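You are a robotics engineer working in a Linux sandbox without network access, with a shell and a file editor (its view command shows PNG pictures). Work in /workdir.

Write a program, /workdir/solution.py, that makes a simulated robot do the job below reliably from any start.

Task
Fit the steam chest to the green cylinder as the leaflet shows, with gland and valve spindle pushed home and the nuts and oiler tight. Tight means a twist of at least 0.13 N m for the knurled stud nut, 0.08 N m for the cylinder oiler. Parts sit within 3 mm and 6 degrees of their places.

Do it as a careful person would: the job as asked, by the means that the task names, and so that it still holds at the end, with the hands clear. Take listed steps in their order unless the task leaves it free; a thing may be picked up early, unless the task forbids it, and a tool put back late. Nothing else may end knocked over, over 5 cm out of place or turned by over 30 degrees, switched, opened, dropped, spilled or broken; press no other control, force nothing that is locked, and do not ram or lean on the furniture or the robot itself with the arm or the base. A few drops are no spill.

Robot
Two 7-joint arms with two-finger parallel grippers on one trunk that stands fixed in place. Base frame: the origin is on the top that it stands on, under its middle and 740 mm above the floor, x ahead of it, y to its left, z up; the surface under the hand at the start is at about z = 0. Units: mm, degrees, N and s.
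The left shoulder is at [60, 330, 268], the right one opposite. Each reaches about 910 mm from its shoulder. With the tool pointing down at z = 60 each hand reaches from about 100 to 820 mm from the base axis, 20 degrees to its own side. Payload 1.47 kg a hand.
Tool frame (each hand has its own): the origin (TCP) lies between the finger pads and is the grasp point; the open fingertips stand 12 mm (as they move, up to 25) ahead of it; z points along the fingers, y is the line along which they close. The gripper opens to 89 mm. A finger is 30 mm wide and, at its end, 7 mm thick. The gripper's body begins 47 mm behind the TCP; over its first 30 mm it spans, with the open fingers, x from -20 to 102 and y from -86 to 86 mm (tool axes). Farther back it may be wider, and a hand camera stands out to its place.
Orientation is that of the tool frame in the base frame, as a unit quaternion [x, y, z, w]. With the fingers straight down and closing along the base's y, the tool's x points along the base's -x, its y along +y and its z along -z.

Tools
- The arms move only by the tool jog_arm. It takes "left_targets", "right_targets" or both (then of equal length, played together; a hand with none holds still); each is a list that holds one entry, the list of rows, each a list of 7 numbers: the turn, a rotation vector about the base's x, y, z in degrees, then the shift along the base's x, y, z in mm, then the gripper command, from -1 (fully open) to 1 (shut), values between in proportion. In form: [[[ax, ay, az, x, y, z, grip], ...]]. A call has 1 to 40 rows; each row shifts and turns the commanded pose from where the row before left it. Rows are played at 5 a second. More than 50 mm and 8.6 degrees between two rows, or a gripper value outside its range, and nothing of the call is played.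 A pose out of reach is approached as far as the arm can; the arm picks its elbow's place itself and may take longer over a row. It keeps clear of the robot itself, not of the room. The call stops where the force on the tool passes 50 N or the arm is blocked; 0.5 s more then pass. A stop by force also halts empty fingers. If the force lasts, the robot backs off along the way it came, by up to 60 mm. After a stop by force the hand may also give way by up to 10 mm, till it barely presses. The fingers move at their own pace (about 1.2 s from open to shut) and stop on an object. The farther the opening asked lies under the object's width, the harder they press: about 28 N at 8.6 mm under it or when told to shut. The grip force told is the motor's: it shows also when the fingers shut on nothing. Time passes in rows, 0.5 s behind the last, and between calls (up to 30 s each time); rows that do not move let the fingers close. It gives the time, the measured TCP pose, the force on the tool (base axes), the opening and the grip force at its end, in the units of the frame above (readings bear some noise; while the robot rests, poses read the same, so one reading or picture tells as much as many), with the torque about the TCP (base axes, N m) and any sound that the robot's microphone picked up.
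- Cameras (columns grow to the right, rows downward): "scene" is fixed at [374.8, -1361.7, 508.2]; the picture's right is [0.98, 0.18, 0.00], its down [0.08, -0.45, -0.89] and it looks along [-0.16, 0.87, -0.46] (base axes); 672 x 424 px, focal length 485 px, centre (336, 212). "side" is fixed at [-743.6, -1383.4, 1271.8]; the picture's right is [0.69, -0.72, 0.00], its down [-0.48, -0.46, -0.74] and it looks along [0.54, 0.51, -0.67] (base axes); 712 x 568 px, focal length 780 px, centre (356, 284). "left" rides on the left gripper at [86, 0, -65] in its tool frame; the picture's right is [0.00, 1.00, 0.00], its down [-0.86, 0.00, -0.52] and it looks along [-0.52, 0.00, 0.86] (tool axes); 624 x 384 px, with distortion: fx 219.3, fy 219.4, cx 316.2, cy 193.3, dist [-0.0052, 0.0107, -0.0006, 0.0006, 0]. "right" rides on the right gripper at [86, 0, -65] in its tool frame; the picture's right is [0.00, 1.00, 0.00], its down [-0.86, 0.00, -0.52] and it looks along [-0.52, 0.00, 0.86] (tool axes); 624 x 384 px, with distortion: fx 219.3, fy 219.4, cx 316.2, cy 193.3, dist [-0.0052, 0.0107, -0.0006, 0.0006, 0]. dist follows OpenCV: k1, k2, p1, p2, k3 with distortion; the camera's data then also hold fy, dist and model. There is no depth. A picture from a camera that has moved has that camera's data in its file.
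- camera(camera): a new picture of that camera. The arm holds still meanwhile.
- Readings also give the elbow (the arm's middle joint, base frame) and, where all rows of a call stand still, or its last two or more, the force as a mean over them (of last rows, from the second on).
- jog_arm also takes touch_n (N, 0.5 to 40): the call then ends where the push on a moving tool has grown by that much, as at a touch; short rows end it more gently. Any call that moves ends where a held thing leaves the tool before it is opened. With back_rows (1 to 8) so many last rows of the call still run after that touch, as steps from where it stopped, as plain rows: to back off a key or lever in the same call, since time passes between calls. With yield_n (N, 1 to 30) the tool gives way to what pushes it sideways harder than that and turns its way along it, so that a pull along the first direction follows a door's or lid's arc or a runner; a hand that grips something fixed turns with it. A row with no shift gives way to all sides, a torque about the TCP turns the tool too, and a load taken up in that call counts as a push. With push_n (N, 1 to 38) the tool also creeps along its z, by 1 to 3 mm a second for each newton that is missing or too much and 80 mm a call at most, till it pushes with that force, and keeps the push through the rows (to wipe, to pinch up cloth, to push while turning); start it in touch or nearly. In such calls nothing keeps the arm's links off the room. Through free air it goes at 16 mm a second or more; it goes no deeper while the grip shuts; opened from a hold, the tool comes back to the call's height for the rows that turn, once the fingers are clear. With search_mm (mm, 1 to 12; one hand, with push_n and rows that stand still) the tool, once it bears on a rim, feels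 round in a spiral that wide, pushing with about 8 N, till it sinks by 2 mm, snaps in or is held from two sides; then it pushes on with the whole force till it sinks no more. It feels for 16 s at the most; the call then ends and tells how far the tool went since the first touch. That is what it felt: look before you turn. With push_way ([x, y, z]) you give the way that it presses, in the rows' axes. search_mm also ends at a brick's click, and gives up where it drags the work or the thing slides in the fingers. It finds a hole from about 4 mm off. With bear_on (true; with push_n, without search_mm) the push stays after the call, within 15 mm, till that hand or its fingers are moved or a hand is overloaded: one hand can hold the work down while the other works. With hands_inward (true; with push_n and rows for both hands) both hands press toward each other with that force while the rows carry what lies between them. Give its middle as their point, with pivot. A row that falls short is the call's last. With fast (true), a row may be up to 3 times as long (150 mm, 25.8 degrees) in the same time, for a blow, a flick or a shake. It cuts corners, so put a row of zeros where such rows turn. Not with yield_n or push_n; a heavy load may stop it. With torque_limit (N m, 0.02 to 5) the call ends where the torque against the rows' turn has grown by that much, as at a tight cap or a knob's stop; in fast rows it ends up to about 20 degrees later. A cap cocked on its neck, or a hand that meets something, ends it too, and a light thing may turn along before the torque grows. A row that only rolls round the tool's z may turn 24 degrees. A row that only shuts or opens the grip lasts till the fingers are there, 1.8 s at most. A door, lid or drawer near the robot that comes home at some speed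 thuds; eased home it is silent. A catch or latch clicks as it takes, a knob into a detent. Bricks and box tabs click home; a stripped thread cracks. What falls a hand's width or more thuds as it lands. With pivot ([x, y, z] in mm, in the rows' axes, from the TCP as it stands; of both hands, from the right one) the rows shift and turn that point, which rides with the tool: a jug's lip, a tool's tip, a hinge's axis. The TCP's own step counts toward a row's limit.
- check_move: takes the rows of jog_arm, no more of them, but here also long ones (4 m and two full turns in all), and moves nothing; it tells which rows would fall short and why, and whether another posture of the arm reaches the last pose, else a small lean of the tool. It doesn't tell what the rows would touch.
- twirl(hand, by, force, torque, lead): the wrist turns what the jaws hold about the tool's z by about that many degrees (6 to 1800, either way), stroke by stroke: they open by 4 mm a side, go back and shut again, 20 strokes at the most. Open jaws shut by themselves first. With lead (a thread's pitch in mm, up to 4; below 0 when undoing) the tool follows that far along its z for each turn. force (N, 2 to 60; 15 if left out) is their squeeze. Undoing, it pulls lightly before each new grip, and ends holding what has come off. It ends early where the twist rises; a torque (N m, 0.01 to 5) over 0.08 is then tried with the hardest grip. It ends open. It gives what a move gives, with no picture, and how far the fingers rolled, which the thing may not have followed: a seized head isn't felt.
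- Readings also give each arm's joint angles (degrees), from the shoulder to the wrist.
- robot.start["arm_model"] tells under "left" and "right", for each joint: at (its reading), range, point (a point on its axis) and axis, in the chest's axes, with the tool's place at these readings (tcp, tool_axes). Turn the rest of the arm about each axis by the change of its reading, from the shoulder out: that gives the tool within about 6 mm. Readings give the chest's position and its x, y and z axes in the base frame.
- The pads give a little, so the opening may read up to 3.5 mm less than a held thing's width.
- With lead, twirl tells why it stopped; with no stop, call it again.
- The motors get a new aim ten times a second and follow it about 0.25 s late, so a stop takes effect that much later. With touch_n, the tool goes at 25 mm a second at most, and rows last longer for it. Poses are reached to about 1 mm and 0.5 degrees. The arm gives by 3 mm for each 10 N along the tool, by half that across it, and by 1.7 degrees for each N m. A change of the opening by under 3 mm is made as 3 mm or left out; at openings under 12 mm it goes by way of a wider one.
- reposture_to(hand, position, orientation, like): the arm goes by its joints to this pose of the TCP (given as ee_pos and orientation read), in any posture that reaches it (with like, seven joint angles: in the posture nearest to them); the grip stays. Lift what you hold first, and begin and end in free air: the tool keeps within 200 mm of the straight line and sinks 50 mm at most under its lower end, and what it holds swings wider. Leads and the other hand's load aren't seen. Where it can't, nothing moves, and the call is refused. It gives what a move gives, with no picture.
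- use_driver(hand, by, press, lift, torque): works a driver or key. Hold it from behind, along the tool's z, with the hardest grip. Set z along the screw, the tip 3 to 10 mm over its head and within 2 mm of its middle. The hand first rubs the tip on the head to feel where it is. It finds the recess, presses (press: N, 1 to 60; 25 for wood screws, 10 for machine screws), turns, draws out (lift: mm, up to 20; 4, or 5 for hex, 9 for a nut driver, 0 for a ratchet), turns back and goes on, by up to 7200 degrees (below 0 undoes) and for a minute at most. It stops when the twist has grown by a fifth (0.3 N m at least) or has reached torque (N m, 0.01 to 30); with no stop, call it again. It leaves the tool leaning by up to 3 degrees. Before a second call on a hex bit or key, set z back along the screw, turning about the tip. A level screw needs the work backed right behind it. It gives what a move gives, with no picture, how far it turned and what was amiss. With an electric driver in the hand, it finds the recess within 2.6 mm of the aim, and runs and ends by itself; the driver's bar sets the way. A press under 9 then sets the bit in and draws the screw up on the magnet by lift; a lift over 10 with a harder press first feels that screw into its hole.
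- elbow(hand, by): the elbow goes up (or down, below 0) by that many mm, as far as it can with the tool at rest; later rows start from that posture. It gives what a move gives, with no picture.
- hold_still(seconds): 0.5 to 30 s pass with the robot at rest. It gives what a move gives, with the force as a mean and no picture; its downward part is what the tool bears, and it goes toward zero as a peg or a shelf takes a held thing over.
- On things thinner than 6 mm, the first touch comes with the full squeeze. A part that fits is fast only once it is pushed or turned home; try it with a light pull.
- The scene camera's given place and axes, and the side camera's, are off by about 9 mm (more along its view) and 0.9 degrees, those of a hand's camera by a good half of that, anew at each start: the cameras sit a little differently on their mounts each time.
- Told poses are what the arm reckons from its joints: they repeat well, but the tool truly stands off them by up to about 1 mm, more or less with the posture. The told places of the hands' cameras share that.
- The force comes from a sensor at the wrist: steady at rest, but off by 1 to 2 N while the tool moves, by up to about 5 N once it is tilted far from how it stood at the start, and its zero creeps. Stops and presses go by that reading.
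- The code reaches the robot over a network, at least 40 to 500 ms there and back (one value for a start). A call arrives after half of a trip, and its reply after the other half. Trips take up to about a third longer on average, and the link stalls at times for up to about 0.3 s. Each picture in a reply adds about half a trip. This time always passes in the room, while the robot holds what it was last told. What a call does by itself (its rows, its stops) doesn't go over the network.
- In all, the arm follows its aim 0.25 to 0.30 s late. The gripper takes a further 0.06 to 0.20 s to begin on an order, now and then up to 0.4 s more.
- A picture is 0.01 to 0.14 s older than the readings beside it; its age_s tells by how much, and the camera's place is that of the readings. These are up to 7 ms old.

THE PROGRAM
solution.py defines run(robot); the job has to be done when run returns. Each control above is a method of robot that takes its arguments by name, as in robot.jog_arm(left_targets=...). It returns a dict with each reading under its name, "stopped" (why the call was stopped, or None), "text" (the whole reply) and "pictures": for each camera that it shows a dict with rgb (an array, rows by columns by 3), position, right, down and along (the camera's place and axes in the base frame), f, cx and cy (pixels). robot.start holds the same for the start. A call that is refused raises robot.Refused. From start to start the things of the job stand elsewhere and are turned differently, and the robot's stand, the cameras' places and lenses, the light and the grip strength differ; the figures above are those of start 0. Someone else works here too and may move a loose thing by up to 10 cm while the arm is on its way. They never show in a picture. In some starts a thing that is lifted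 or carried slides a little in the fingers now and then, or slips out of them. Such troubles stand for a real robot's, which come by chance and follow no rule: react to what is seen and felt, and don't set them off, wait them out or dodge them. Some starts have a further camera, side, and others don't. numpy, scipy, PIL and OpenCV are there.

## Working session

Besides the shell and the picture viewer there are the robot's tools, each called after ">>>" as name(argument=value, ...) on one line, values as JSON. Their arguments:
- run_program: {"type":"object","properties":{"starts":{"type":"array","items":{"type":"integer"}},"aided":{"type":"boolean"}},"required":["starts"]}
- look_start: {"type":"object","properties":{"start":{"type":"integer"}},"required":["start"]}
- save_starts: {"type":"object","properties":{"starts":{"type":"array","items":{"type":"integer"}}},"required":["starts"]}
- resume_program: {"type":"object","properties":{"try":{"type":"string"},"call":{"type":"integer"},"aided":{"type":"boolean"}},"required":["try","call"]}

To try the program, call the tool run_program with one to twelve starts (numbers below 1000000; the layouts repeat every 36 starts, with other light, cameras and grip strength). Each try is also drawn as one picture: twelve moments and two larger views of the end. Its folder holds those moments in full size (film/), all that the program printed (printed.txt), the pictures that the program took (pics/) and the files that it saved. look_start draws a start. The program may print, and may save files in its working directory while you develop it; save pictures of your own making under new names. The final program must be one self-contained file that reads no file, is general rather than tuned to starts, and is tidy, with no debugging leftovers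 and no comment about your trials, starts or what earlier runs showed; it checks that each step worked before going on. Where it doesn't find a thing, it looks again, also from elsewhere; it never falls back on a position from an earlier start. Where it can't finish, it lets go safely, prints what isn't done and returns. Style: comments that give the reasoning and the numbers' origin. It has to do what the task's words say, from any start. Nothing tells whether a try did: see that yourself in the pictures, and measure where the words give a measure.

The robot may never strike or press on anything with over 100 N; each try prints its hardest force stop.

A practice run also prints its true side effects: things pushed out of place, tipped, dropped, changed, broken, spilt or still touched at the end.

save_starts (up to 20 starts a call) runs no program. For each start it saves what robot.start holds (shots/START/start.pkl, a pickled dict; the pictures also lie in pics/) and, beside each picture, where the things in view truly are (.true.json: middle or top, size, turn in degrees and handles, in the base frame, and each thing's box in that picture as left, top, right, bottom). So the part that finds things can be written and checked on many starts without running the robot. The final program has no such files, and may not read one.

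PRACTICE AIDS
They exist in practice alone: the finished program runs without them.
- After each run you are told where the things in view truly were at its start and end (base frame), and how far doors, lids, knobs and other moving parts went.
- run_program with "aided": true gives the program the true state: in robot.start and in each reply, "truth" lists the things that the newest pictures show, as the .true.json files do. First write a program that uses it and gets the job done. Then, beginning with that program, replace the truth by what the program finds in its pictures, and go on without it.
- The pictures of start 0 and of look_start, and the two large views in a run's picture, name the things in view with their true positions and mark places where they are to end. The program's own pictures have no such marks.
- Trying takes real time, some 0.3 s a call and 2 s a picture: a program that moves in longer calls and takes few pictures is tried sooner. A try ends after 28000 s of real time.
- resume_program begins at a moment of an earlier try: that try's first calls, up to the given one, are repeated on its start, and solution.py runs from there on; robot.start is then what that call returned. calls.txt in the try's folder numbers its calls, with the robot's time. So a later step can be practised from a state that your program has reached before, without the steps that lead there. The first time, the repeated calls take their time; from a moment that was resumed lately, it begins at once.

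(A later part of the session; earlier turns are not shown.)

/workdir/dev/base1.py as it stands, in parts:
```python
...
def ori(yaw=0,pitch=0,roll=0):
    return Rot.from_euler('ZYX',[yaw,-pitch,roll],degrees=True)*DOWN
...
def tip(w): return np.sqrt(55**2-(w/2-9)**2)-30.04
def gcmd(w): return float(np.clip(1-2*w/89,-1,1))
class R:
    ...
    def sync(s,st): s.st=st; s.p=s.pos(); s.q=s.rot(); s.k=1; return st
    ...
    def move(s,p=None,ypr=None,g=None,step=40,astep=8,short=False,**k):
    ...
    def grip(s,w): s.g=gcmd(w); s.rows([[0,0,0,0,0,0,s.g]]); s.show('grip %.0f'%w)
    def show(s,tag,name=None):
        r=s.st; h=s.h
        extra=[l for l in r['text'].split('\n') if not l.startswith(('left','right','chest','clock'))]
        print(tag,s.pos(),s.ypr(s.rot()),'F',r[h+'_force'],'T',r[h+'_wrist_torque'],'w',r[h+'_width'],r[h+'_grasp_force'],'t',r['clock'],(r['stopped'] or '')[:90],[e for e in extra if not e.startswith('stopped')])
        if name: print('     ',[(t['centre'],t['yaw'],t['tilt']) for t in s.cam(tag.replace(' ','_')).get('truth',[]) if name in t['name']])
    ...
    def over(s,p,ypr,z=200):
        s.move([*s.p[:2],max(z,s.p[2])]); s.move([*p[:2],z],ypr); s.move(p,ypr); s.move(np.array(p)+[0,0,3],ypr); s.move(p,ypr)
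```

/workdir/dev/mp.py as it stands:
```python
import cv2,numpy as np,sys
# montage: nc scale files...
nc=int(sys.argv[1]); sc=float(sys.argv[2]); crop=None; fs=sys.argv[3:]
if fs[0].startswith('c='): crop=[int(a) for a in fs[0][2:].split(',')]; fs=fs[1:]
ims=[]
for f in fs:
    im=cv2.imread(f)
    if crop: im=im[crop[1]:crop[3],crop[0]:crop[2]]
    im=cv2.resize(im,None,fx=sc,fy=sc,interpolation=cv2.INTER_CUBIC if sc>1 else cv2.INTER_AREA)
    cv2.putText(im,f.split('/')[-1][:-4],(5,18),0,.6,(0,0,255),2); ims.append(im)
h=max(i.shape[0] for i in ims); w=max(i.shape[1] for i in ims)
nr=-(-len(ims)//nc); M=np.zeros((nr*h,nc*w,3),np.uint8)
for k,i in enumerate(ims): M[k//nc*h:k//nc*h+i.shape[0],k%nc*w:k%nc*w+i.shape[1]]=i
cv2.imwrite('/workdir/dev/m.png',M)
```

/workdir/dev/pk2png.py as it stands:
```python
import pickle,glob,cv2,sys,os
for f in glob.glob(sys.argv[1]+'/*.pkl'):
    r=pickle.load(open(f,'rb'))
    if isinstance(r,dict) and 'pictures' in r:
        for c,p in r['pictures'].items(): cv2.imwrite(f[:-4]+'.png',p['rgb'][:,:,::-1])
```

```bash
cd /workdir; python3 dev/pk2png.py runs/011_start5; cd runs/011_start5; python3 ../../dev/mp.py 2 2.2 c=170,90,460,300 gland_hover.png gland_held.png gland_before.png gland_touch.png gland_push_35.png gland_open.png
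```

```text
(no output)
```

View /workdir/dev/m.png

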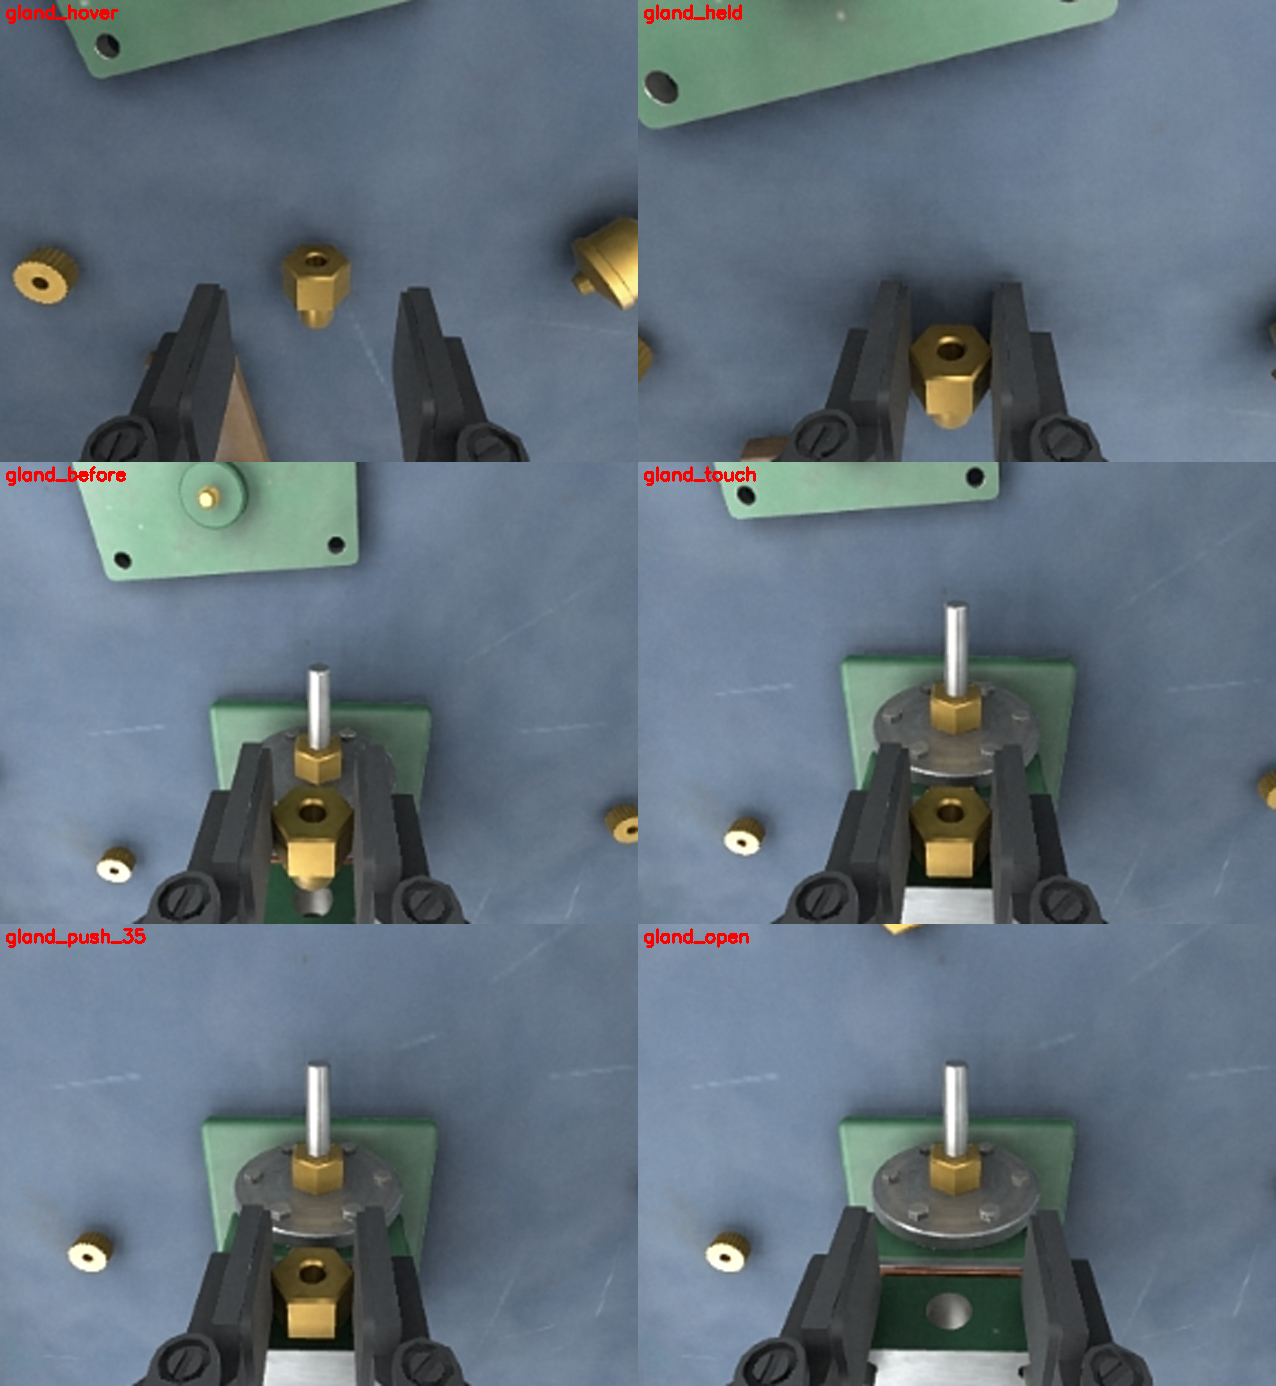

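```bash
cd /workdir; tail -34 runs/011_start5/calls.txt | tr '\n' ';'; cat > dev/t12.py <<'EOF'
C=np.array([296.6,15.0,78])
def u(a): return np.array([np.cos(np.radians(a)),np.sin(np.radians(a))])
def run(robot):
    r=R(robot,'right',g=gcmd(12)); r.show('resume')
    b=R(robot,'left',g=gcmd(30))
    q=ori(270,10); off=q.apply([-15,0,tip(30)])
    p=np.array([C[0],C[1]+48,90])-off
    b.over(p+[0,8,0],(270,10),z=200); b.show('back','chest')
    b.move(p+[0,-4,0],step=2,touch_n=3); b.show('back touch','chest')
    r.sync(b.st)
    r.move([C[0],-50,110],step=2,touch_n=5); r.show('gland touch','gland')
    for i in range(12):
        r.move(r.p+[0,1,0]); r.show('gland step %d'%i,'gland'); print('    L',r.st['left_force'],r.st['left_ee_pos'])
        if r.st['right_force'][1]<-36: break
    r.move(r.p+[0,-4,0]); r.show('gland relax','gland')
    r.grip(40); r.show('gland open','gland'); r.move([*r.p[:2],170]); r.show('gland done','gland')
    r.over([280,-350,110],(90,0)); r.show('spindle look','spindle')
EOF
cat dev/base1.py dev/t12.py > solution.py
```

```text
70 110.7 s jog_arm;71 112.5 s jog_arm;72 117.8 s jog_arm;73 119.5 s jog_arm;74 120.8 s jog_arm;75 121.8 s jog_arm;76 122.2 s camera;77 123.9 s jog_arm;78 125.7 s jog_arm;79 126.0 s camera;80 127.9 s jog_arm;81 133.2 s jog_arm;82 134.5 s jog_arm;83 135.6 s jog_arm;84 136.7 s jog_arm;85 137.1 s camera;86 140.6 s jog_arm;87 140.9 s camera;88 143.0 s jog_arm;89 143.3 s camera;90 145.4 s jog_arm;91 145.7 s camera;92 147.8 s jog_arm;93 148.2 s camera;94 150.2 s jog_arm;95 150.6 s camera;96 152.0 s jog_arm;97 152.4 s camera;98 153.6 s jog_arm;99 156.5 s jog_arm;100 158.2 s jog_arm;101 159.3 s jog_arm;102 160.3 s jog_arm;103 160.7 s camera;
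```

>>> resume_program(try="011_start5", call=84, aided=true)

```text
start 5: the program ran to its end; ended at 188 s after 46 calls; force stops 0; side effects: sc chest is still touched; picture: runs/012_start5/film.png
truly, at the start (base frame, mm): copper gasket middle [208.0, 308.0, 21.0], turned -84.0 degrees; steam chest middle [375.0, 160.0, 13.0], turned -134.0 degrees; slide valve middle [186.0, 191.0, 11.0], turned 128.0 degrees; brass gland middle [337.0, -248.0, 10.0], turned 81.0 degrees; valve spindle middle [280.0, -324.0, 25.0], turned -91.0 degrees; copper gasket middle [303.0, 318.0, 21.0], turned -84.0 degrees; chest cover middle [332.0, -135.0, 13.0], turned -175.0 degrees; cylinder oiler middle [440.0, -246.0, 12.0], turned 30.0 degrees; knurled stud nut middle [471.0, -3.0, 6.0], turned 140.0 degrees; knurled stud nut middle [140.0, 20.0, 6.0], turned 61.0 degrees; knurled stud nut middle [409.0, 60.0, 6.0], turned -169.0 degrees; knurled stud nut middle [244.0, -230.0, 6.0], turned -122.0 degrees; green cylinder middle [296.0, -4.0, 65.0], turned -90.0 degrees; leaflet middle [610.0, 1.0, 133.0], turned -90.0 degrees; spindle rest middle [280.0, -327.0, 14.0], turned -91.0 degrees; gasket rack middle [255.0, 313.0, 10.0], turned -84.0 degrees
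truly, at the end (base frame, mm): copper gasket middle [208.0, 308.0, 21.0], turned -84.0 degrees; steam chest middle [295.0, 16.0, 93.0], turned -90.0 degrees; slide valve middle [296.0, 16.0, 89.0], turned 90.0 degrees; brass gland middle [223.0, -134.0, 10.0], turned 56.0 degrees; valve spindle middle [280.0, -324.0, 25.0], turned -91.0 degrees; copper gasket middle [296.0, 16.0, 79.0], turned -90.0 degrees; chest cover middle [332.0, -135.0, 13.0], turned -175.0 degrees; cylinder oiler middle [440.0, -246.0, 12.0], turned 30.0 degrees; knurled stud nut middle [471.0, -3.0, 6.0], turned 140.0 degrees; knurled stud nut middle [140.0, 20.0, 6.0], turned 61.0 degrees; knurled stud nut middle [409.0, 60.0, 6.0], turned -169.0 degrees; knurled stud nut middle [244.0, -230.0, 6.0], turned -122.0 degrees; green cylinder middle [296.0, -3.0, 65.0], turned -90.0 degrees; spindle rest middle [280.0, -327.0, 14.0], turned -91.0 degrees; gasket rack middle [255.0, 313.0, 10.0], turned -84.0 degrees; leaflet middle [610.0, 1.0, 133.0], turned -90.0 degrees
296.0, -33.0, 93.0], -90.0, 0)]
    L [0.6, 3.5, 0.8] [296.6, 82.8, 111.7]
gland step 4 [296.5 -47.6 109.6] [90.08 -0.32  0.  ] F [-0.5, -7.5, 0.0] T [-0.08, -0.01, 0.06] w 22.8 25.7 t 162.4  []
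      [([296.0, -33.0, 93.0], -90.0, 0)]
    L [0.7, 3.5, 0.3] [296.6, 82.8, 111.7]
gland step 5 [296.4 -47.5 109.6] [89.92 -0.49 -0.  ] F [1.1, -9.8, 0.3] T [-0.08, -0.01, 0.05] w 22.8 25.4 t 164.1  []
      [([296.0, -33.0, 93.0], -90.0, 0)]
    L [0.8, 3.6, 0.4] [296.6, 82.8, 111.7]
gland step 6 [296.3 -47.4 109.5] [89.84 -0.65 -0.  ] F [1.3, -12.1, 1.4] T [-0.15, -0.03, 0.05] w 22.8 25.9 t 165.7  []
      [([296.0, -33.0, 93.0], -90.0, 0)]
    L [0.9, 3.6, 0.4] [296.6, 82.8, 111.7]
gland step 7 [296.3 -47.3 109.5] [89.84 -0.73  0.08] F [1.0, -14.4, 2.5] T [-0.19, -0.02, 0.04] w 22.8 25.8 t 167.3  []
      [([296.0, -33.0, 93.0], -90.0, 0)]
    L [0.8, 3.8, 0.4] [296.6, 82.8, 111.7]
gland step 8 [296.3 -47.2 109.5] [89.84 -0.89  0.08] F [0.7, -16.4, 3.2] T [-0.26, -0.05, 0.05] w 22.8 25.8 t 169.0  []
      [([296.0, -33.0, 93.0], -90.0, 0)]
    L [0.8, 3.8, 0.4] [296.5, 83.0, 111.7]
gland step 9 [296.3 -47.  109.5] [89.84 -0.89  0.24] F [0.3, -19.0, 4.3] T [-0.25, -0.02, 0.08] w 22.8 26.2 t 170.7  []
      [([296.0, -33.0, 93.0], -90.0, 0)]
    L [0.9, 3.9, 0.4] [296.5, 83.0, 111.7]
gland step 10 [296.3 -46.9 109.5] [89.84 -0.97  0.16] F [-0.1, -21.5, 5.4] T [-0.23, 0.01, 0.12] w 22.8 26.3 t 172.3  []
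      [([296.0, -33.0, 93.0], -90.0, 0)]
    L [0.9, 4.2, 0.6] [296.5, 83.1, 111.7]
gland step 11 [296.2 -46.1 109.5] [89.84 -0.97  0.32] F [0.2, -21.0, 3.1] T [-0.23, 0.06, 0.15] w 22.8 25.9 t 173.9  []
      [([296.0, -32.0, 93.0], -90.0, 0)]
    L [0.8, 6.9, 1.3] [296.5, 83.9, 111.7]
gland relax [296.1 -46.  109.4] [89.84 -0.81 -0.  ] F [1.8, -11.9, 1.1] T [-0.32, -0.02, 0.04] w 22.8 26.0 t 175.5  []
      [([296.0, -32.0, 93.0], -90.0, 0)]
grip 40 [297.4 -46.1 108.4] [89.84 -0.32 -0.16] F [2.1, -12.1, -0.2] T [-0.04, 0.02, 0.04] w 38.8 0.1 t 177.5  []
gland open [297.4 -46.1 108.4] [89.84 -0.32 -0.16] F [2.1, -12.1, -0.2] T [-0.04, 0.02, 0.04] w 38.8 0.1 t 177.5  []
      [([296.0, -35.0, 92.0], -89.0, 14)]
gland done [295.5 -41.6 171.2] [90.16 -0.08 -0.41] F [-0.2, 0.2, -0.4] T [-0.03, -0.01, 0.01] w 40.0 0.0 t 179.3  []
      [([223.0, -134.0, 10.0], 56.0, 120)]
spindle look [ 280.5 -349.9  109.8] [90.16  0.    0.16] F [-0.3, 0.1, -0.5] T [-0.02, -0.04, 0.02] w 39.6 0.0 t 187.5  []
      [([280.0, -324.0, 25.0], -91.0, 15), ([280.0, -327.0, 14.0], -91.0, 0)]
```

```bash
cd /workdir; cat > dev/t13.py <<'EOF'
C=np.array([296.6,15.0,78])
def u(a): return np.array([np.cos(np.radians(a)),np.sin(np.radians(a))])
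def run(robot):
    r=R(robot,'right',g=gcmd(45)); r.show('resume')
    g=np.array([337,-248.])+u(81)*19
    r.over([*g,67],(261,0))
    r.move([*g,27],step=15); r.grip(12); r.show('gland held','gland')
    r.over([C[0],-76,110],(90,0),z=170); r.show('gland before','gland')
    b=R(robot,'left',g=gcmd(30)); b.sync(r.st)
    q=ori(270,10); off=q.apply([-15,0,tip(30)])
    p=np.array([C[0],C[1]+48,90])-off
    b.over(p+[0,8,0],(270,10),z=200); b.show('back','chest')
    b.move(p+[0,-4,0],step=2,touch_n=3); b.show('back touch','chest')
    r.st=b.st
    r.move([C[0],-50,110],step=2,touch_n=5); r.show('gland touch','gland')
    for i in range(12):
        r.move(r.p+[0,1.5,0]); r.show('gland step %d'%i); print('    L',r.st['left_force'],r.st['left_ee_pos'])
        if r.st['right_force'][1]<-36: break
    r.move(r.p+[0,-4,0]); r.show('gland relax','gland')
    r.grip(40); r.show('gland open','gland'); r.move([*r.p[:2],170]); r.show('gland done','gland')
    r.over([280,-350,110],(90,0)); r.show('spindle look','spindle')
EOF
cat dev/base1.py dev/t13.py > solution.py
```

```text
(no output)
```

>>> resume_program(try="010_start5", call=70, aided=true)

```text
start 5: the program ran to its end; ended at 183 s after 48 calls; force stops 0; side effects: sc chest is still touched; picture: runs/013_start5/film.png
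truly, at the start (base frame, mm): copper gasket middle [208.0, 308.0, 21.0], turned -84.0 degrees; steam chest middle [375.0, 160.0, 13.0], turned -134.0 degrees; slide valve middle [186.0, 191.0, 11.0], turned 128.0 degrees; brass gland middle [337.0, -248.0, 10.0], turned 81.0 degrees; valve spindle middle [280.0, -324.0, 25.0], turned -91.0 degrees; copper gasket middle [303.0, 318.0, 21.0], turned -84.0 degrees; chest cover middle [332.0, -135.0, 13.0], turned -175.0 degrees; cylinder oiler middle [440.0, -246.0, 12.0], turned 30.0 degrees; knurled stud nut middle [471.0, -3.0, 6.0], turned 140.0 degrees; knurled stud nut middle [140.0, 20.0, 6.0], turned 61.0 degrees; knurled stud nut middle [409.0, 60.0, 6.0], turned -169.0 degrees; knurled stud nut middle [244.0, -230.0, 6.0], turned -122.0 degrees; green cylinder middle [296.0, -4.0, 65.0], turned -90.0 degrees; leaflet middle [610.0, 1.0, 133.0], turned -90.0 degrees; spindle rest middle [280.0, -327.0, 14.0], turned -91.0 degrees; gasket rack middle [255.0, 313.0, 10.0], turned -84.0 degrees
truly, at the end (base frame, mm): copper gasket middle [208.0, 308.0, 21.0], turned -84.0 degrees; steam chest middle [296.0, 16.0, 93.0], turned -90.0 degrees; slide valve middle [296.0, 17.0, 89.0], turned 90.0 degrees; brass gland middle [211.0, -47.0, 10.0], turned -152.0 degrees; valve spindle middle [280.0, -324.0, 25.0], turned -91.0 degrees; copper gasket middle [296.0, 16.0, 79.0], turned -90.0 degrees; chest cover middle [332.0, -135.0, 13.0], turned -175.0 degrees; cylinder oiler middle [440.0, -246.0, 12.0], turned 30.0 degrees; knurled stud nut middle [471.0, -3.0, 6.0], turned 140.0 degrees; knurled stud nut middle [140.0, 20.0, 6.0], turned 61.0 degrees; knurled stud nut middle [409.0, 60.0, 6.0], turned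 -169.0 degrees; knurled stud nut middle [244.0, -230.0, 6.0], turned -122.0 degrees; green cylinder middle [296.0, -2.0, 65.0], turned -90.0 degrees; spindle rest middle [280.0, -327.0, 14.0], turned -91.0 degrees; gasket rack middle [255.0, 313.0, 10.0], turned -84.0 degrees; leaflet middle [610.0, 1.0, 133.0], turned -90.0 degrees
05, 0.0, 0.03] w 22.8 25.7 t 157.8  []
    L [0.7, 3.4, 0.3] [296.5, 82.6, 111.5]
gland step 2 [296.5 -51.3 109.6] [89.84 -0.41 -0.08] F [0.5, -8.8, 0.3] T [-0.11, -0.02, 0.03] w 22.8 25.7 t 158.9  []
    L [0.8, 3.5, 0.2] [296.5, 82.8, 111.6]
gland step 3 [296.5 -51.2 109.6] [89.84 -0.49 -0.  ] F [0.7, -11.2, 0.9] T [-0.15, -0.03, 0.02] w 22.8 26.5 t 160.1  []
    L [1.0, 3.1, 0.4] [296.5, 82.8, 111.5]
gland step 4 [296.5 -51.1 109.6] [89.84 -0.57  0.08] F [0.4, -13.1, 2.0] T [-0.2, -0.05, 0.03] w 22.8 25.8 t 161.2  []
    L [0.9, 3.2, 0.2] [296.5, 82.8, 111.5]
gland step 5 [296.8 -50.1 109.5] [89.68 -0.81  0.16] F [0.3, -15.8, 3.0] T [-0.23, -0.01, 0.04] w 22.8 25.2 t 162.3  []
    L [0.9, 3.3, 0.4] [296.6, 82.8, 111.3]
gland step 6 [296.7 -49.2 109.4] [89.68 -0.81  0.16] F [0.0, -15.9, 3.7] T [-0.25, -0.03, 0.04] w 22.8 25.9 t 163.4  []
    L [0.6, 3.4, 0.7] [296.6, 82.8, 111.3]
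gland step 7 [296.7 -47.7 108.8] [89.68 -0.89  0.24] F [0.0, -16.7, 3.3] T [-0.28, -0.04, 0.05] w 22.8 25.9 t 164.5  []
    L [0.6, 3.3, 0.4] [296.5, 82.8, 111.3]
gland step 8 [296.7 -47.2 108.8] [89.68 -0.89  0.24] F [0.5, -18.4, 2.2] T [-0.21, -0.03, 0.12] w 22.8 26.0 t 165.6  []
    L [0.4, 3.5, 0.4] [296.5, 82.8, 111.3]
gland step 9 [296.7 -46.6 108.7] [89.84 -0.97  0.32] F [-0.2, -20.7, 3.3] T [-0.24, -0.01, 0.17] w 22.8 26.1 t 166.7  []
    L [0.8, 4.7, 0.7] [296.5, 83.3, 111.3]
gland step 10 [296.5 -45.8 108.7] [89.84 -1.05  0.4 ] F [-0.6, -22.6, 4.3] T [-0.25, -0.02, 0.1] w 22.8 25.7 t 167.8  []
    L [0.8, 6.5, 1.4] [296.4, 84.2, 111.2]
gland step 11 [296.5 -45.7 108.7] [89.84 -1.05  0.4 ] F [-0.9, -24.2, 4.7] T [-0.28, -0.08, 0.06] w 22.8 25.9 t 168.9  []
    L [0.9, 6.6, 1.6] [296.5, 84.2, 111.2]
gland relax [296.5 -45.7 108.7] [89.68 -0.97  0.32] F [0.8, -16.9, 1.8] T [-0.32, 0.01, 0.07] w 22.8 25.8 t 170.0  []
      [([297.0, -32.0, 93.0], -90.0, 0)]
grip 40 [296.2 -45.6 107.5] [89.84 -0.57  0.08] F [0.1, -16.3, 0.0] T [-0.04, -0.03, 0.0] w 38.4 0.1 t 172.0  []
gland open [296.2 -45.6 107.5] [89.84 -0.57  0.08] F [0.1, -16.3, 0.0] T [-0.04, -0.03, 0.0] w 38.4 0.1 t 172.0  []
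      [([295.0, -36.0, 92.0], -89.0, 15)]
gland done [296.1 -38.1 172.4] [90.32 -0.   -0.49] F [0.1, 0.3, -0.4] T [-0.05, 0.01, 0.01] w 39.6 0.0 t 174.0  []
      [([211.0, -47.0, 10.0], -152.0, 60)]
spindle look [ 280.1 -349.9  109.9] [89.84 -0.08  0.24] F [0.1, -0.1, -0.5] T [0.01, 0.01, 0.01] w 39.6 0.0 t 181.9  []
      [([280.0, -324.0, 25.0], -91.0, 15), ([280.0, -327.0, 14.0], -91.0, 0)]
```

```bash
cd /workdir; cut -c1-260 runs/013_start5/printed.txt
```

```text
resume [ 337.6 -248.   120.2] [89.92 -0.08  0.08] F [0.0, 0.2, -0.5] T [-0.05, 0.0, 0.01] w 88.7 0.0 t 110.7  []
grip 12 [ 340.1 -229.8   27.1] [-98.76   0.16   0.01] F [0.2, 0.2, -0.5] T [-0.03, 0.02, 0.0] w 22.8 26.1 t 125.1  []
gland held [ 340.1 -229.8   27.1] [-98.76   0.16   0.01] F [0.2, 0.2, -0.5] T [-0.03, 0.02, 0.0] w 22.8 26.1 t 125.1  []
      [([337.0, -248.0, 10.0], 81.0, 0)]
gland before [296.6 -76.4 110.1] [90.   -0.   -0.16] F [0.1, 0.2, -1.1] T [-0.05, 0.0, 0.01] w 22.8 26.0 t 136.2  []
      [([297.0, -58.0, 93.0], -90.0, 0)]
back [296.9  90.3 111.8] [-90.25  10.06   0.02] F [0.6, -0.5, -0.7] T [0.06, 0.08, -0.02] w 30.4 0.1 t 147.7  []
      [([297.0, 15.0, 93.0], -90.0, 0), ([332.0, -135.0, 13.0], -175.0, 0)]
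back touch [296.7  81.6 111.3] [-90.25  10.06   0.02] F [0.7, 0.6, -0.6] T [0.02, 0.11, -0.02] w 30.4 0.2 t 150.6 stopped in row 7 (left hand): the force on the tool changed by as much as was asked; the c []
      [([297.0, 14.0, 93.0], -90.0, 0), ([332.0, -135.0, 13.0], -175.0, 0)]
gland touch [296.8 -51.9 109.9] [90.   -0.   -0.16] F [-0.2, -0.4, -1.1] T [-0.04, -0.01, 0.01] w 22.8 25.8 t 155.1 stopped in row 14 (right hand): the force on the tool changed by as much as was asked; the []
      [([297.0, -34.0, 93.0], -90.0, 0)]
gland step 0 [296.7 -52.  110.1] [90.   -0.08 -0.08] F [-0.2, -2.4, -1.5] T [-0.06, 0.0, 0.01] w 22.8 25.8 t 156.7  []
    L [0.7, 2.3, 0.1] [296.5, 82.2, 111.6]
gland step 1 [297.  -51.6 109.6] [89.84 -0.16 -0.  ] F [-0.7, -6.5, 0.7] T [-0.05, 0.0, 0.03] w 22.8 25.7 t 157.8  []
    L [0.7, 3.4, 0.3] [296.5, 82.6, 111.5]
gland step 2 [296.5 -51.3 109.6] [89.84 -0.41 -0.08] F [0.5, -8.8, 0.3] T [-0.11, -0.02, 0.03] w 22.8 25.7 t 158.9  []
    L [0.8, 3.5, 0.2] [296.5, 82.8, 111.6]
gland step 3 [296.5 -51.2 109.6] [89.84 -0.49 -0.  ] F [0.7, -11.2, 0.9] T [-0.15, -0.03, 0.02] w 22.8 26.5 t 160.1  []
    L [1.0, 3.1, 0.4] [296.5, 82.8, 111.5]
gland step 4 [296.5 -51.1 109.6] [89.84 -0.57  0.08] F [0.4, -13.1, 2.0] T [-0.2, -0.05, 0.03] w 22.8 25.8 t 161.2  []
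    L [0.9, 3.2, 0.2] [296.5, 82.8, 111.5]
gland step 5 [296.8 -50.1 109.5] [89.68 -0.81  0.16] F [0.3, -15.8, 3.0] T [-0.23, -0.01, 0.04] w 22.8 25.2 t 162.3  []
    L [0.9, 3.3, 0.4] [296.6, 82.8, 111.3]
gland step 6 [296.7 -49.2 109.4] [89.68 -0.81  0.16] F [0.0, -15.9, 3.7] T [-0.25, -0.03, 0.04] w 22.8 25.9 t 163.4  []
    L [0.6, 3.4, 0.7] [296.6, 82.8, 111.3]
gland step 7 [296.7 -47.7 108.8] [89.68 -0.89  0.24] F [0.0, -16.7, 3.3] T [-0.28, -0.04, 0.05] w 22.8 25.9 t 164.5  []
    L [0.6, 3.3, 0.4] [296.5, 82.8, 111.3]
gland step 8 [296.7 -47.2 108.8] [89.68 -0.89  0.24] F [0.5, -18.4, 2.2] T [-0.21, -0.03, 0.12] w 22.8 26.0 t 165.6  []
    L [0.4, 3.5, 0.4] [296.5, 82.8, 111.3]
gland step 9 [296.7 -46.6 108.7] [89.84 -0.97  0.32] F [-0.2, -20.7, 3.3] T [-0.24, -0.01, 0.17] w 22.8 26.1 t 166.7  []
    L [0.8, 4.7, 0.7] [296.5, 83.3, 111.3]
gland step 10 [296.5 -45.8 108.7] [89.84 -1.05  0.4 ] F [-0.6, -22.6, 4.3] T [-0.25, -0.02, 0.1] w 22.8 25.7 t 167.8  []
    L [0.8, 6.5, 1.4] [296.4, 84.2, 111.2]
gland step 11 [296.5 -45.7 108.7] [89.84 -1.05  0.4 ] F [-0.9, -24.2, 4.7] T [-0.28, -0.08, 0.06] w 22.8 25.9 t 168.9  []
    L [0.9, 6.6, 1.6] [296.5, 84.2, 111.2]
gland relax [296.5 -45.7 108.7] [89.68 -0.97  0.32] F [0.8, -16.9, 1.8] T [-0.32, 0.01, 0.07] w 22.8 25.8 t 170.0  []
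      [([297.0, -32.0, 93.0], -90.0, 0)]
grip 40 [296.2 -45.6 107.5] [89.84 -0.57  0.08] F [0.1, -16.3, 0.0] T [-0.04, -0.03, 0.0] w 38.4 0.1 t 172.0  []
gland open [296.2 -45.6 107.5] [89.84 -0.57  0.08] F [0.1, -16.3, 0.0] T [-0.04, -0.03, 0.0] w 38.4 0.1 t 172.0  []
      [([295.0, -36.0, 92.0], -89.0, 15)]
gland done [296.1 -38.1 172.4] [90.32 -0.   -0.49] F [0.1, 0.3, -0.4] T [-0.05, 0.01, 0.01] w 39.6 0.0 t 174.0  []
      [([211.0, -47.0, 10.0], -152.0, 60)]
spindle look [ 280.1 -349.9  109.9] [89.84 -0.08  0.24] F [0.1, -0.1, -0.5] T [0.01, 0.01, 0.01] w 39.6 0.0 t 181.9  []
      [([280.0, -324.0, 25.0], -91.0, 15), ([280.0, -327.0, 14.0], -91.0, 0)]
```

```bash
cd /workdir; grep -n "155.1" runs/013_start5/calls.txt; cat > dev/t14.py <<'EOF'
C=np.array([296.6,15.0,78])
def run(robot):
    r=R(robot,'right',g=gcmd(12)); r.show('resume')
    r.grip(28); r.show('open','gland')
    r.st=robot.hold_still(seconds=5); r.show('later','gland')
    r.move(r.p+[0,-22,0],step=8); r.show('back','gland')
    r.grip(12); r.show('shut','gland')
    r.move([C[0],-58,110],step=2,touch_n=4); r.show('touch','gland')
    for i in range(16):
        r.move(r.p+[0,1.5,0]); r.show('gland step %d'%i,'gland'); print('    L',r.st['left_force'],r.st['left_ee_pos'])
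        if r.st['right_force'][1]<-40: break
    r.move(r.p+[0,-30,0],step=5); r.show('gland relax','gland')
    r.st=robot.hold_still(seconds=5); r.show('later2','gland')
EOF
cat dev/base1.py dev/t14.py > solution.py
```

```text
93:93 155.1 s jog_arm
```

>>> resume_program(try="013_start5", call=93, aided=true)

```text
start 5: the program ran to its end; ended at 207 s after 46 calls; force stops 0; side effects: sc chest is still touched; picture: runs/014_start5/film.png
truly, at the start (base frame, mm): copper gasket middle [208.0, 308.0, 21.0], turned -84.0 degrees; steam chest middle [375.0, 160.0, 13.0], turned -134.0 degrees; slide valve middle [186.0, 191.0, 11.0], turned 128.0 degrees; brass gland middle [337.0, -248.0, 10.0], turned 81.0 degrees; valve spindle middle [280.0, -324.0, 25.0], turned -91.0 degrees; copper gasket middle [303.0, 318.0, 21.0], turned -84.0 degrees; chest cover middle [332.0, -135.0, 13.0], turned -175.0 degrees; cylinder oiler middle [440.0, -246.0, 12.0], turned 30.0 degrees; knurled stud nut middle [471.0, -3.0, 6.0], turned 140.0 degrees; knurled stud nut middle [140.0, 20.0, 6.0], turned 61.0 degrees; knurled stud nut middle [409.0, 60.0, 6.0], turned -169.0 degrees; knurled stud nut middle [244.0, -230.0, 6.0], turned -122.0 degrees; green cylinder middle [296.0, -4.0, 65.0], turned -90.0 degrees; leaflet middle [610.0, 1.0, 133.0], turned -90.0 degrees; spindle rest middle [280.0, -327.0, 14.0], turned -91.0 degrees; gasket rack middle [255.0, 313.0, 10.0], turned -84.0 degrees
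truly, at the end (base frame, mm): copper gasket middle [208.0, 308.0, 21.0], turned -84.0 degrees; steam chest middle [295.0, 18.0, 93.0], turned -90.0 degrees; slide valve middle [296.0, 17.0, 89.0], turned 90.0 degrees; brass gland middle [310.0, -84.0, 10.0], turned 137.0 degrees; valve spindle middle [280.0, -324.0, 25.0], turned -91.0 degrees; copper gasket middle [296.0, 18.0, 79.0], turned -90.0 degrees; chest cover middle [332.0, -136.0, 13.0], turned -175.0 degrees; cylinder oiler middle [440.0, -246.0, 12.0], turned 30.0 degrees; knurled stud nut middle [471.0, -3.0, 6.0], turned 140.0 degrees; knurled stud nut middle [140.0, 20.0, 6.0], turned 61.0 degrees; knurled stud nut middle [409.0, 60.0, 6.0], turned -169.0 degrees; knurled stud nut middle [244.0, -230.0, 6.0], turned -122.0 degrees; green cylinder middle [296.0, -1.0, 65.0], turned -90.0 degrees; gasket rack middle [255.0, 313.0, 10.0], turned -84.0 degrees; spindle rest middle [280.0, -327.0, 14.0], turned -91.0 degrees; leaflet middle [610.0, 1.0, 133.0], turned -90.0 degrees
   [([310.0, -84.0, 10.0], 137.0, 180)]
    L [0.8, 3.7, -0.7] [296.4, 82.4, 110.8]
gland step 6 [297.4 -50.8 110.7] [115.16  -0.06   0.1 ] F [1.1, -8.0, 1.7] T [-0.05, -0.02, -0.05] w 11.2 0.0 t 182.7  []
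      [([310.0, -84.0, 10.0], 137.0, 180)]
    L [0.6, 4.9, -0.1] [296.3, 82.8, 110.8]
gland step 7 [297.6 -50.6 110.7] [115.01  -0.22   0.13] F [0.8, -13.0, 4.0] T [-0.07, -0.07, -0.07] w 10.4 0.1 t 184.3  []
      [([310.0, -84.0, 10.0], 137.0, 180)]
    L [0.7, 5.0, -0.2] [296.3, 82.8, 110.8]
gland step 8 [297.7 -50.4 110.7] [115.01  -0.22   0.13] F [0.0, -15.6, 5.1] T [-0.05, -0.13, -0.07] w 10.4 0.1 t 186.0  []
      [([310.0, -84.0, 10.0], 137.0, 180)]
    L [0.5, 4.7, -0.2] [296.3, 82.8, 110.8]
gland step 9 [297.9 -50.3 110.7] [114.91  -0.28   0.23] F [-0.3, -18.0, 6.1] T [-0.03, -0.12, -0.07] w 10.0 0.1 t 187.6  []
      [([310.0, -84.0, 10.0], 137.0, 180)]
    L [0.7, 4.7, -0.2] [296.3, 82.8, 110.8]
gland step 10 [298.1 -50.3 110.8] [114.81  -0.28   0.23] F [0.9, -20.5, 6.8] T [-0.04, -0.16, -0.1] w 10.0 0.1 t 189.2  []
      [([310.0, -84.0, 10.0], 137.0, 180)]
    L [0.5, 5.1, 0.0] [296.3, 82.9, 110.8]
gland step 11 [298.4 -49.5 110.7] [114.65  -0.44   0.26] F [0.6, -23.8, 8.0] T [-0.03, -0.18, -0.11] w 9.5 0.1 t 190.9  []
      [([310.0, -84.0, 10.0], 137.0, 180)]
    L [0.5, 6.4, 0.6] [296.0, 83.5, 110.8]
gland step 12 [298.5 -49.2 110.6] [114.65  -0.44   0.26] F [0.3, -25.1, 8.6] T [-0.03, -0.19, -0.1] w 9.5 0.0 t 192.5  []
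      [([310.0, -84.0, 10.0], 137.0, 180)]
    L [0.5, 6.7, 0.3] [296.0, 83.7, 110.7]
gland step 13 [298.5 -48.5 110.7] [114.59  -0.5    0.36] F [1.3, -28.1, 9.4] T [-0.05, -0.24, -0.12] w 9.5 0.0 t 194.2  []
      [([310.0, -84.0, 10.0], 137.0, 180)]
    L [0.3, 9.2, 1.2] [296.3, 84.3, 110.7]
gland step 14 [298.4 -48.  110.8] [114.5   -0.5    0.36] F [1.2, -29.8, 9.9] T [-0.05, -0.23, -0.13] w 9.2 0.0 t 195.8  []
      [([310.0, -84.0, 10.0], 137.0, 180)]
    L [0.6, 10.6, 1.8] [296.3, 84.7, 110.7]
gland step 15 [298.6 -46.2 110.3] [114.5   -0.5    0.36] F [1.0, -29.3, 9.0] T [0.1, -0.18, -0.13] w 9.5 0.2 t 197.4  []
      [([310.0, -84.0, 10.0], 137.0, 180)]
    L [1.1, 12.7, 0.6] [295.9, 86.2, 110.2]
gland relax [297.4 -64.  110.5] [115.48   0.1    0.06] F [-0.1, 0.1, -0.5] T [-0.03, -0.01, 0.01] w 11.6 0.0 t 200.0  []
      [([310.0, -84.0, 10.0], 137.0, 180)]
later2 [297.1 -63.9 110.5] [115.48  -0.     0.  ] F [-0.1, 0.2, -0.6] T [-0.03, -0.02, 0.01] w 11.6 0.0 t 206.4  []
      [([310.0, -84.0, 10.0], 137.0, 180)]
```

```bash
cd /workdir; cut -c1-260 runs/014_start5/printed.txt | head -40; python3 dev/pk2png.py runs/014_start5; cd runs/014_start5; python3 ../../dev/mp.py 2 2.2 c=170,120,460,330 open.png later.png back.png touch.png gland_step_8.png gland_relax.png
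```

```text
resume [302.8 -72.4 110.4] [115.48  -0.     0.  ] F [-0.1, 0.1, -0.4] T [-0.03, -0.01, 0.02] w 11.6 0.0 t 154.1  []
grip 28 [302.8 -72.6 110.3] [115.48  -0.     0.  ] F [0.0, 0.0, -0.4] T [-0.02, 0.0, 0.02] w 27.5 0.1 t 155.7  []
open [302.8 -72.6 110.3] [115.48  -0.     0.  ] F [0.0, 0.0, -0.4] T [-0.02, 0.0, 0.02] w 27.5 0.1 t 155.7  []
      [([310.0, -84.0, 10.0], 137.0, 180)]
later [302.8 -72.6 110.3] [115.48  -0.     0.  ] F [-0.1, 0.1, -0.5] T [-0.03, -0.01, 0.01] w 27.5 0.1 t 162.0  []
      [([310.0, -84.0, 10.0], 137.0, 180)]
back [303.3 -93.9 110.7] [115.48   0.06  -0.1 ] F [-0.2, 0.2, -0.5] T [-0.04, -0.03, 0.01] w 27.5 0.0 t 164.0  []
      [([310.0, -84.0, 10.0], 137.0, 180)]
grip 12 [303.2 -93.6 110.6] [115.48  -0.     0.  ] F [-0.2, 0.3, -0.4] T [-0.06, -0.02, 0.01] w 11.6 0.0 t 166.0  []
shut [303.2 -93.6 110.6] [115.48  -0.     0.  ] F [-0.2, 0.3, -0.4] T [-0.06, -0.02, 0.01] w 11.6 0.0 t 166.0  []
      [([310.0, -84.0, 10.0], 137.0, 180)]
touch [297.6 -58.5 110.1] [115.48  -0.     0.  ] F [-0.2, 0.1, -0.6] T [-0.03, -0.03, 0.01] w 11.6 0.1 t 171.3  []
      [([310.0, -84.0, 10.0], 137.0, 180)]
gland step 0 [297.3 -56.4 110.2] [115.48  -0.     0.  ] F [-0.1, 0.3, -0.7] T [-0.06, 0.0, 0.01] w 11.6 0.1 t 172.9  []
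      [([310.0, -84.0, 10.0], 137.0, 180)]
    L [0.6, 0.1, -0.7] [296.4, 81.6, 111.1]
gland step 1 [297.2 -55.4 110.2] [115.48  -0.     0.  ] F [-0.1, 0.1, -0.6] T [-0.03, -0.01, 0.02] w 11.6 0.2 t 174.6  []
      [([310.0, -84.0, 10.0], 137.0, 180)]
    L [0.6, -0.2, -0.7] [296.4, 81.6, 111.1]
gland step 2 [297.4 -53.3 110.3] [115.48  -0.     0.  ] F [-0.2, 0.2, -0.6] T [-0.04, -0.03, 0.01] w 11.6 0.2 t 176.2  []
      [([310.0, -84.0, 10.0], 137.0, 180)]
    L [0.7, -0.1, -0.5] [296.4, 81.6, 111.1]
gland step 3 [297.7 -52.7 110. ] [115.48  -0.     0.  ] F [-0.1, -0.7, -0.4] T [-0.06, -0.04, 0.0] w 11.6 0.1 t 177.8  []
      [([310.0, -84.0, 10.0], 137.0, 180)]
    L [0.6, -0.4, -0.6] [296.4, 81.6, 111.1]
gland step 4 [297.7 -51.3 111. ] [115.42  -0.16   0.04] F [-1.0, -3.3, 1.5] T [-0.03, -0.03, 0.01] w 11.2 0.1 t 179.4  []
      [([310.0, -84.0, 10.0], 137.0, 180)]
    L [1.1, 1.5, -0.9] [296.5, 82.1, 111.0]
gland step 5 [297.8 -51.1 110.9] [115.16  -0.06   0.1 ] F [1.3, -6.3, 1.1] T [-0.06, 0.0, -0.05] w 11.2 0.1 t 181.0  []
      [([310.0, -84.0, 10.0], 137.0, 180)]
    L [0.8, 3.7, -0.7] [296.4, 82.4, 110.8]
gland step 6 [297.4 -50.8 110.7] [115.16  -0.06   0.1 ] F [1.1, -8.0, 1.7] T [-0.05, -0.02, -0.05] w 11.2 0.0 t 182.7  []
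      [([310.0, -84.0, 10.0], 137.0, 180)]
    L [0.6, 4.9, -0.1] [296.3, 82.8, 110.8]
gland step 7 [297.6 -50.6 110.7] [115.01  -0.22   0.13] F [0.8, -13.0, 4.0] T [-0.07, -0.07, -0.07] w 10.4 0.1 t 184.3  []
      [([310.0, -84.0, 10.0], 137.0, 180)]
    L [0.7, 5.0, -0.2] [296.3, 82.8, 110.8]
gland step 8 [297.7 -50.4 110.7] [115.01  -0.22   0.13] F [0.0, -15.6, 5.1] T [-0.05, -0.13, -0.07] w 10.4 0.1 t 186.0  []
      [([310.0, -84.0, 10.0], 137.0, 180)]
    L [0.5, 4.7, -0.2] [296.3, 82.8, 110.8]
```

View /workdir/dev/m.png

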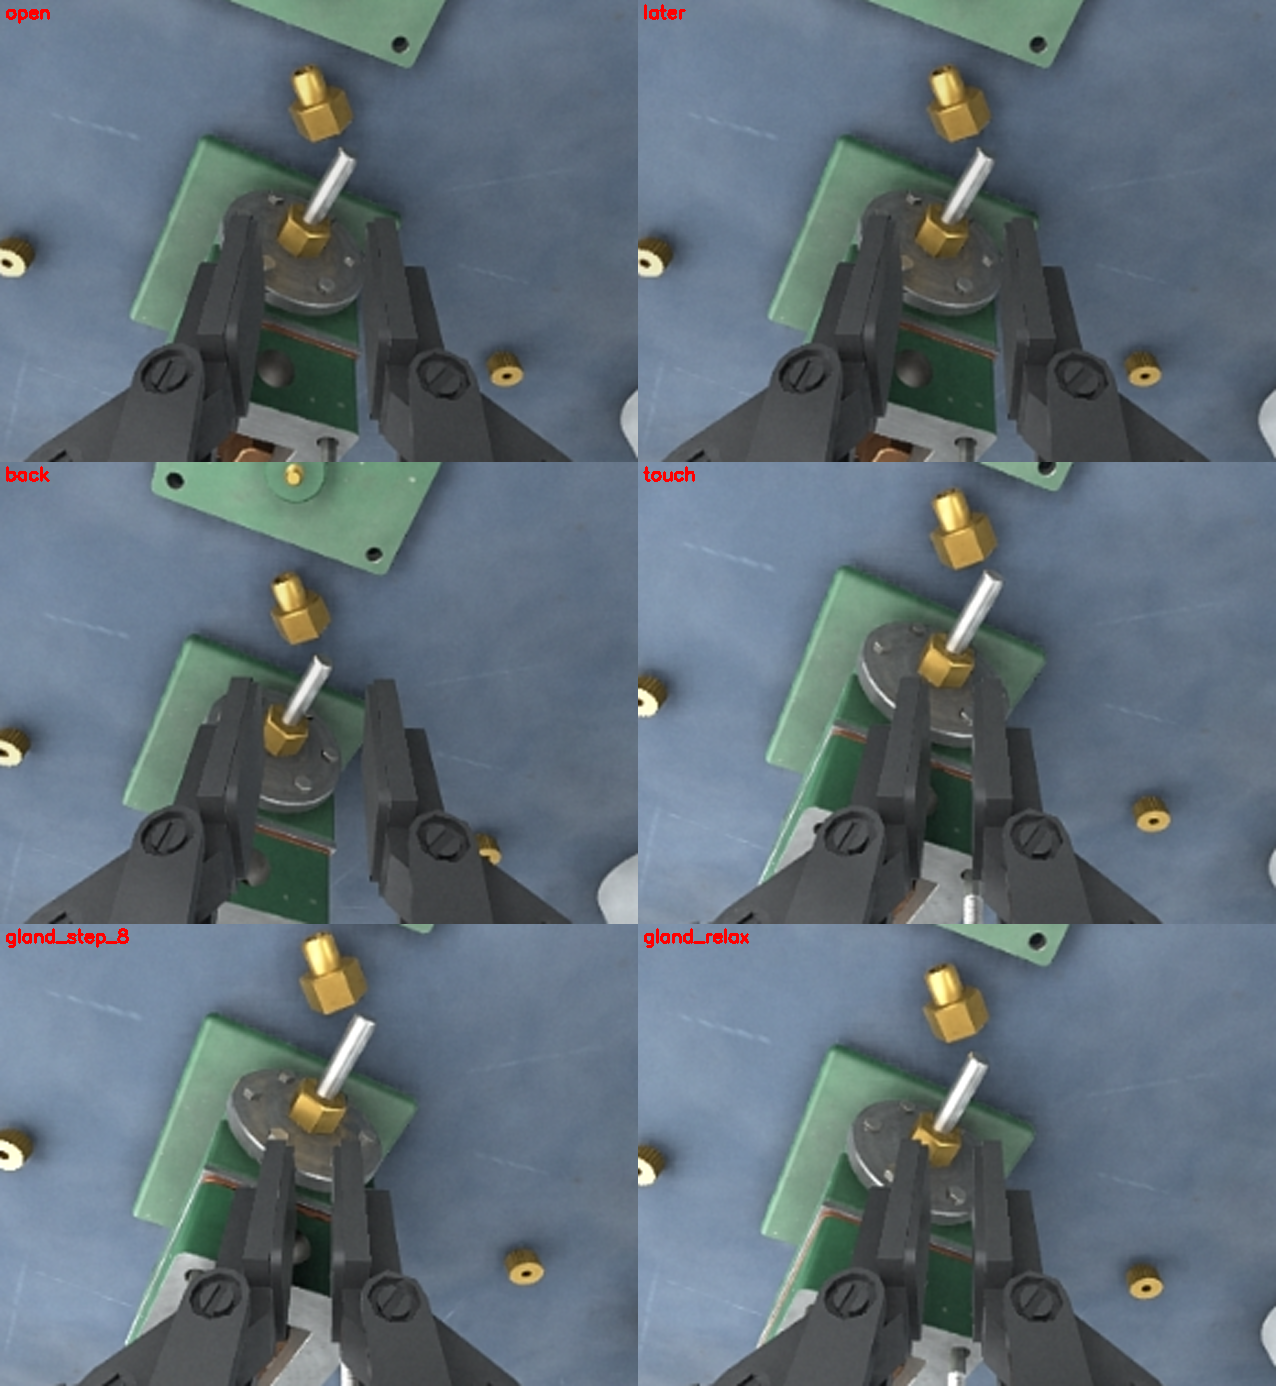

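```bash
cd /workdir; cat > dev/t15.py <<'EOF'
C=np.array([296.6,15.0,78])
def u(a): return np.array([np.cos(np.radians(a)),np.sin(np.radians(a))])
def run(robot):
    r=R(robot,'right',g=gcmd(45)); r.show('resume')
    g=np.array([337,-248.])+u(81)*18
    r.over([*g,67],(261,0))
    r.move([*g,27],step=15); r.grip(0); r.show('gland held','gland')
    r.over([C[0],-76,110],(90,0),z=170); r.show('gland before','gland')
    if r.st['right_width']<20: return
    b=R(robot,'left',g=gcmd(30)); b.sync(r.st)
    q=ori(270,10); off=q.apply([-15,0,tip(30)])
    p=np.array([C[0],C[1]+48,90])-off
    b.over(p+[0,8,0],(270,10),z=200); b.show('back','chest')
    b.move(p+[0,-4,0],step=2,touch_n=3); b.show('back touch','chest')
    r.st=b.st
    r.move([C[0],-48,110],step=2,touch_n=5); r.show('gland touch','gland')
    r.grip(28); r.show('open','gland')
    r.st=robot.hold_still(seconds=5); r.show('later','gland')
    r.move(r.p+[0,-26,0],step=8); r.show('back2','gland')
    r.grip(12); r.show('shut','gland')
    r.move([C[0],-58,110],step=2,touch_n=4); r.show('touch','gland')
    for i in range(16):
        r.move(r.p+[0,1.5,0]); r.show('gland step %d'%i,'gland'); print('    L',r.st['left_force'],r.st['left_ee_pos'])
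        if r.st['right_force'][1]<-40: break
    r.move(r.p+[0,-30,0],step=5); r.show('gland relax','gland')
    r.st=robot.hold_still(seconds=5); r.show('later2','gland')
EOF
cat dev/base1.py dev/t15.py > solution.py
```

```text
(no output)
```

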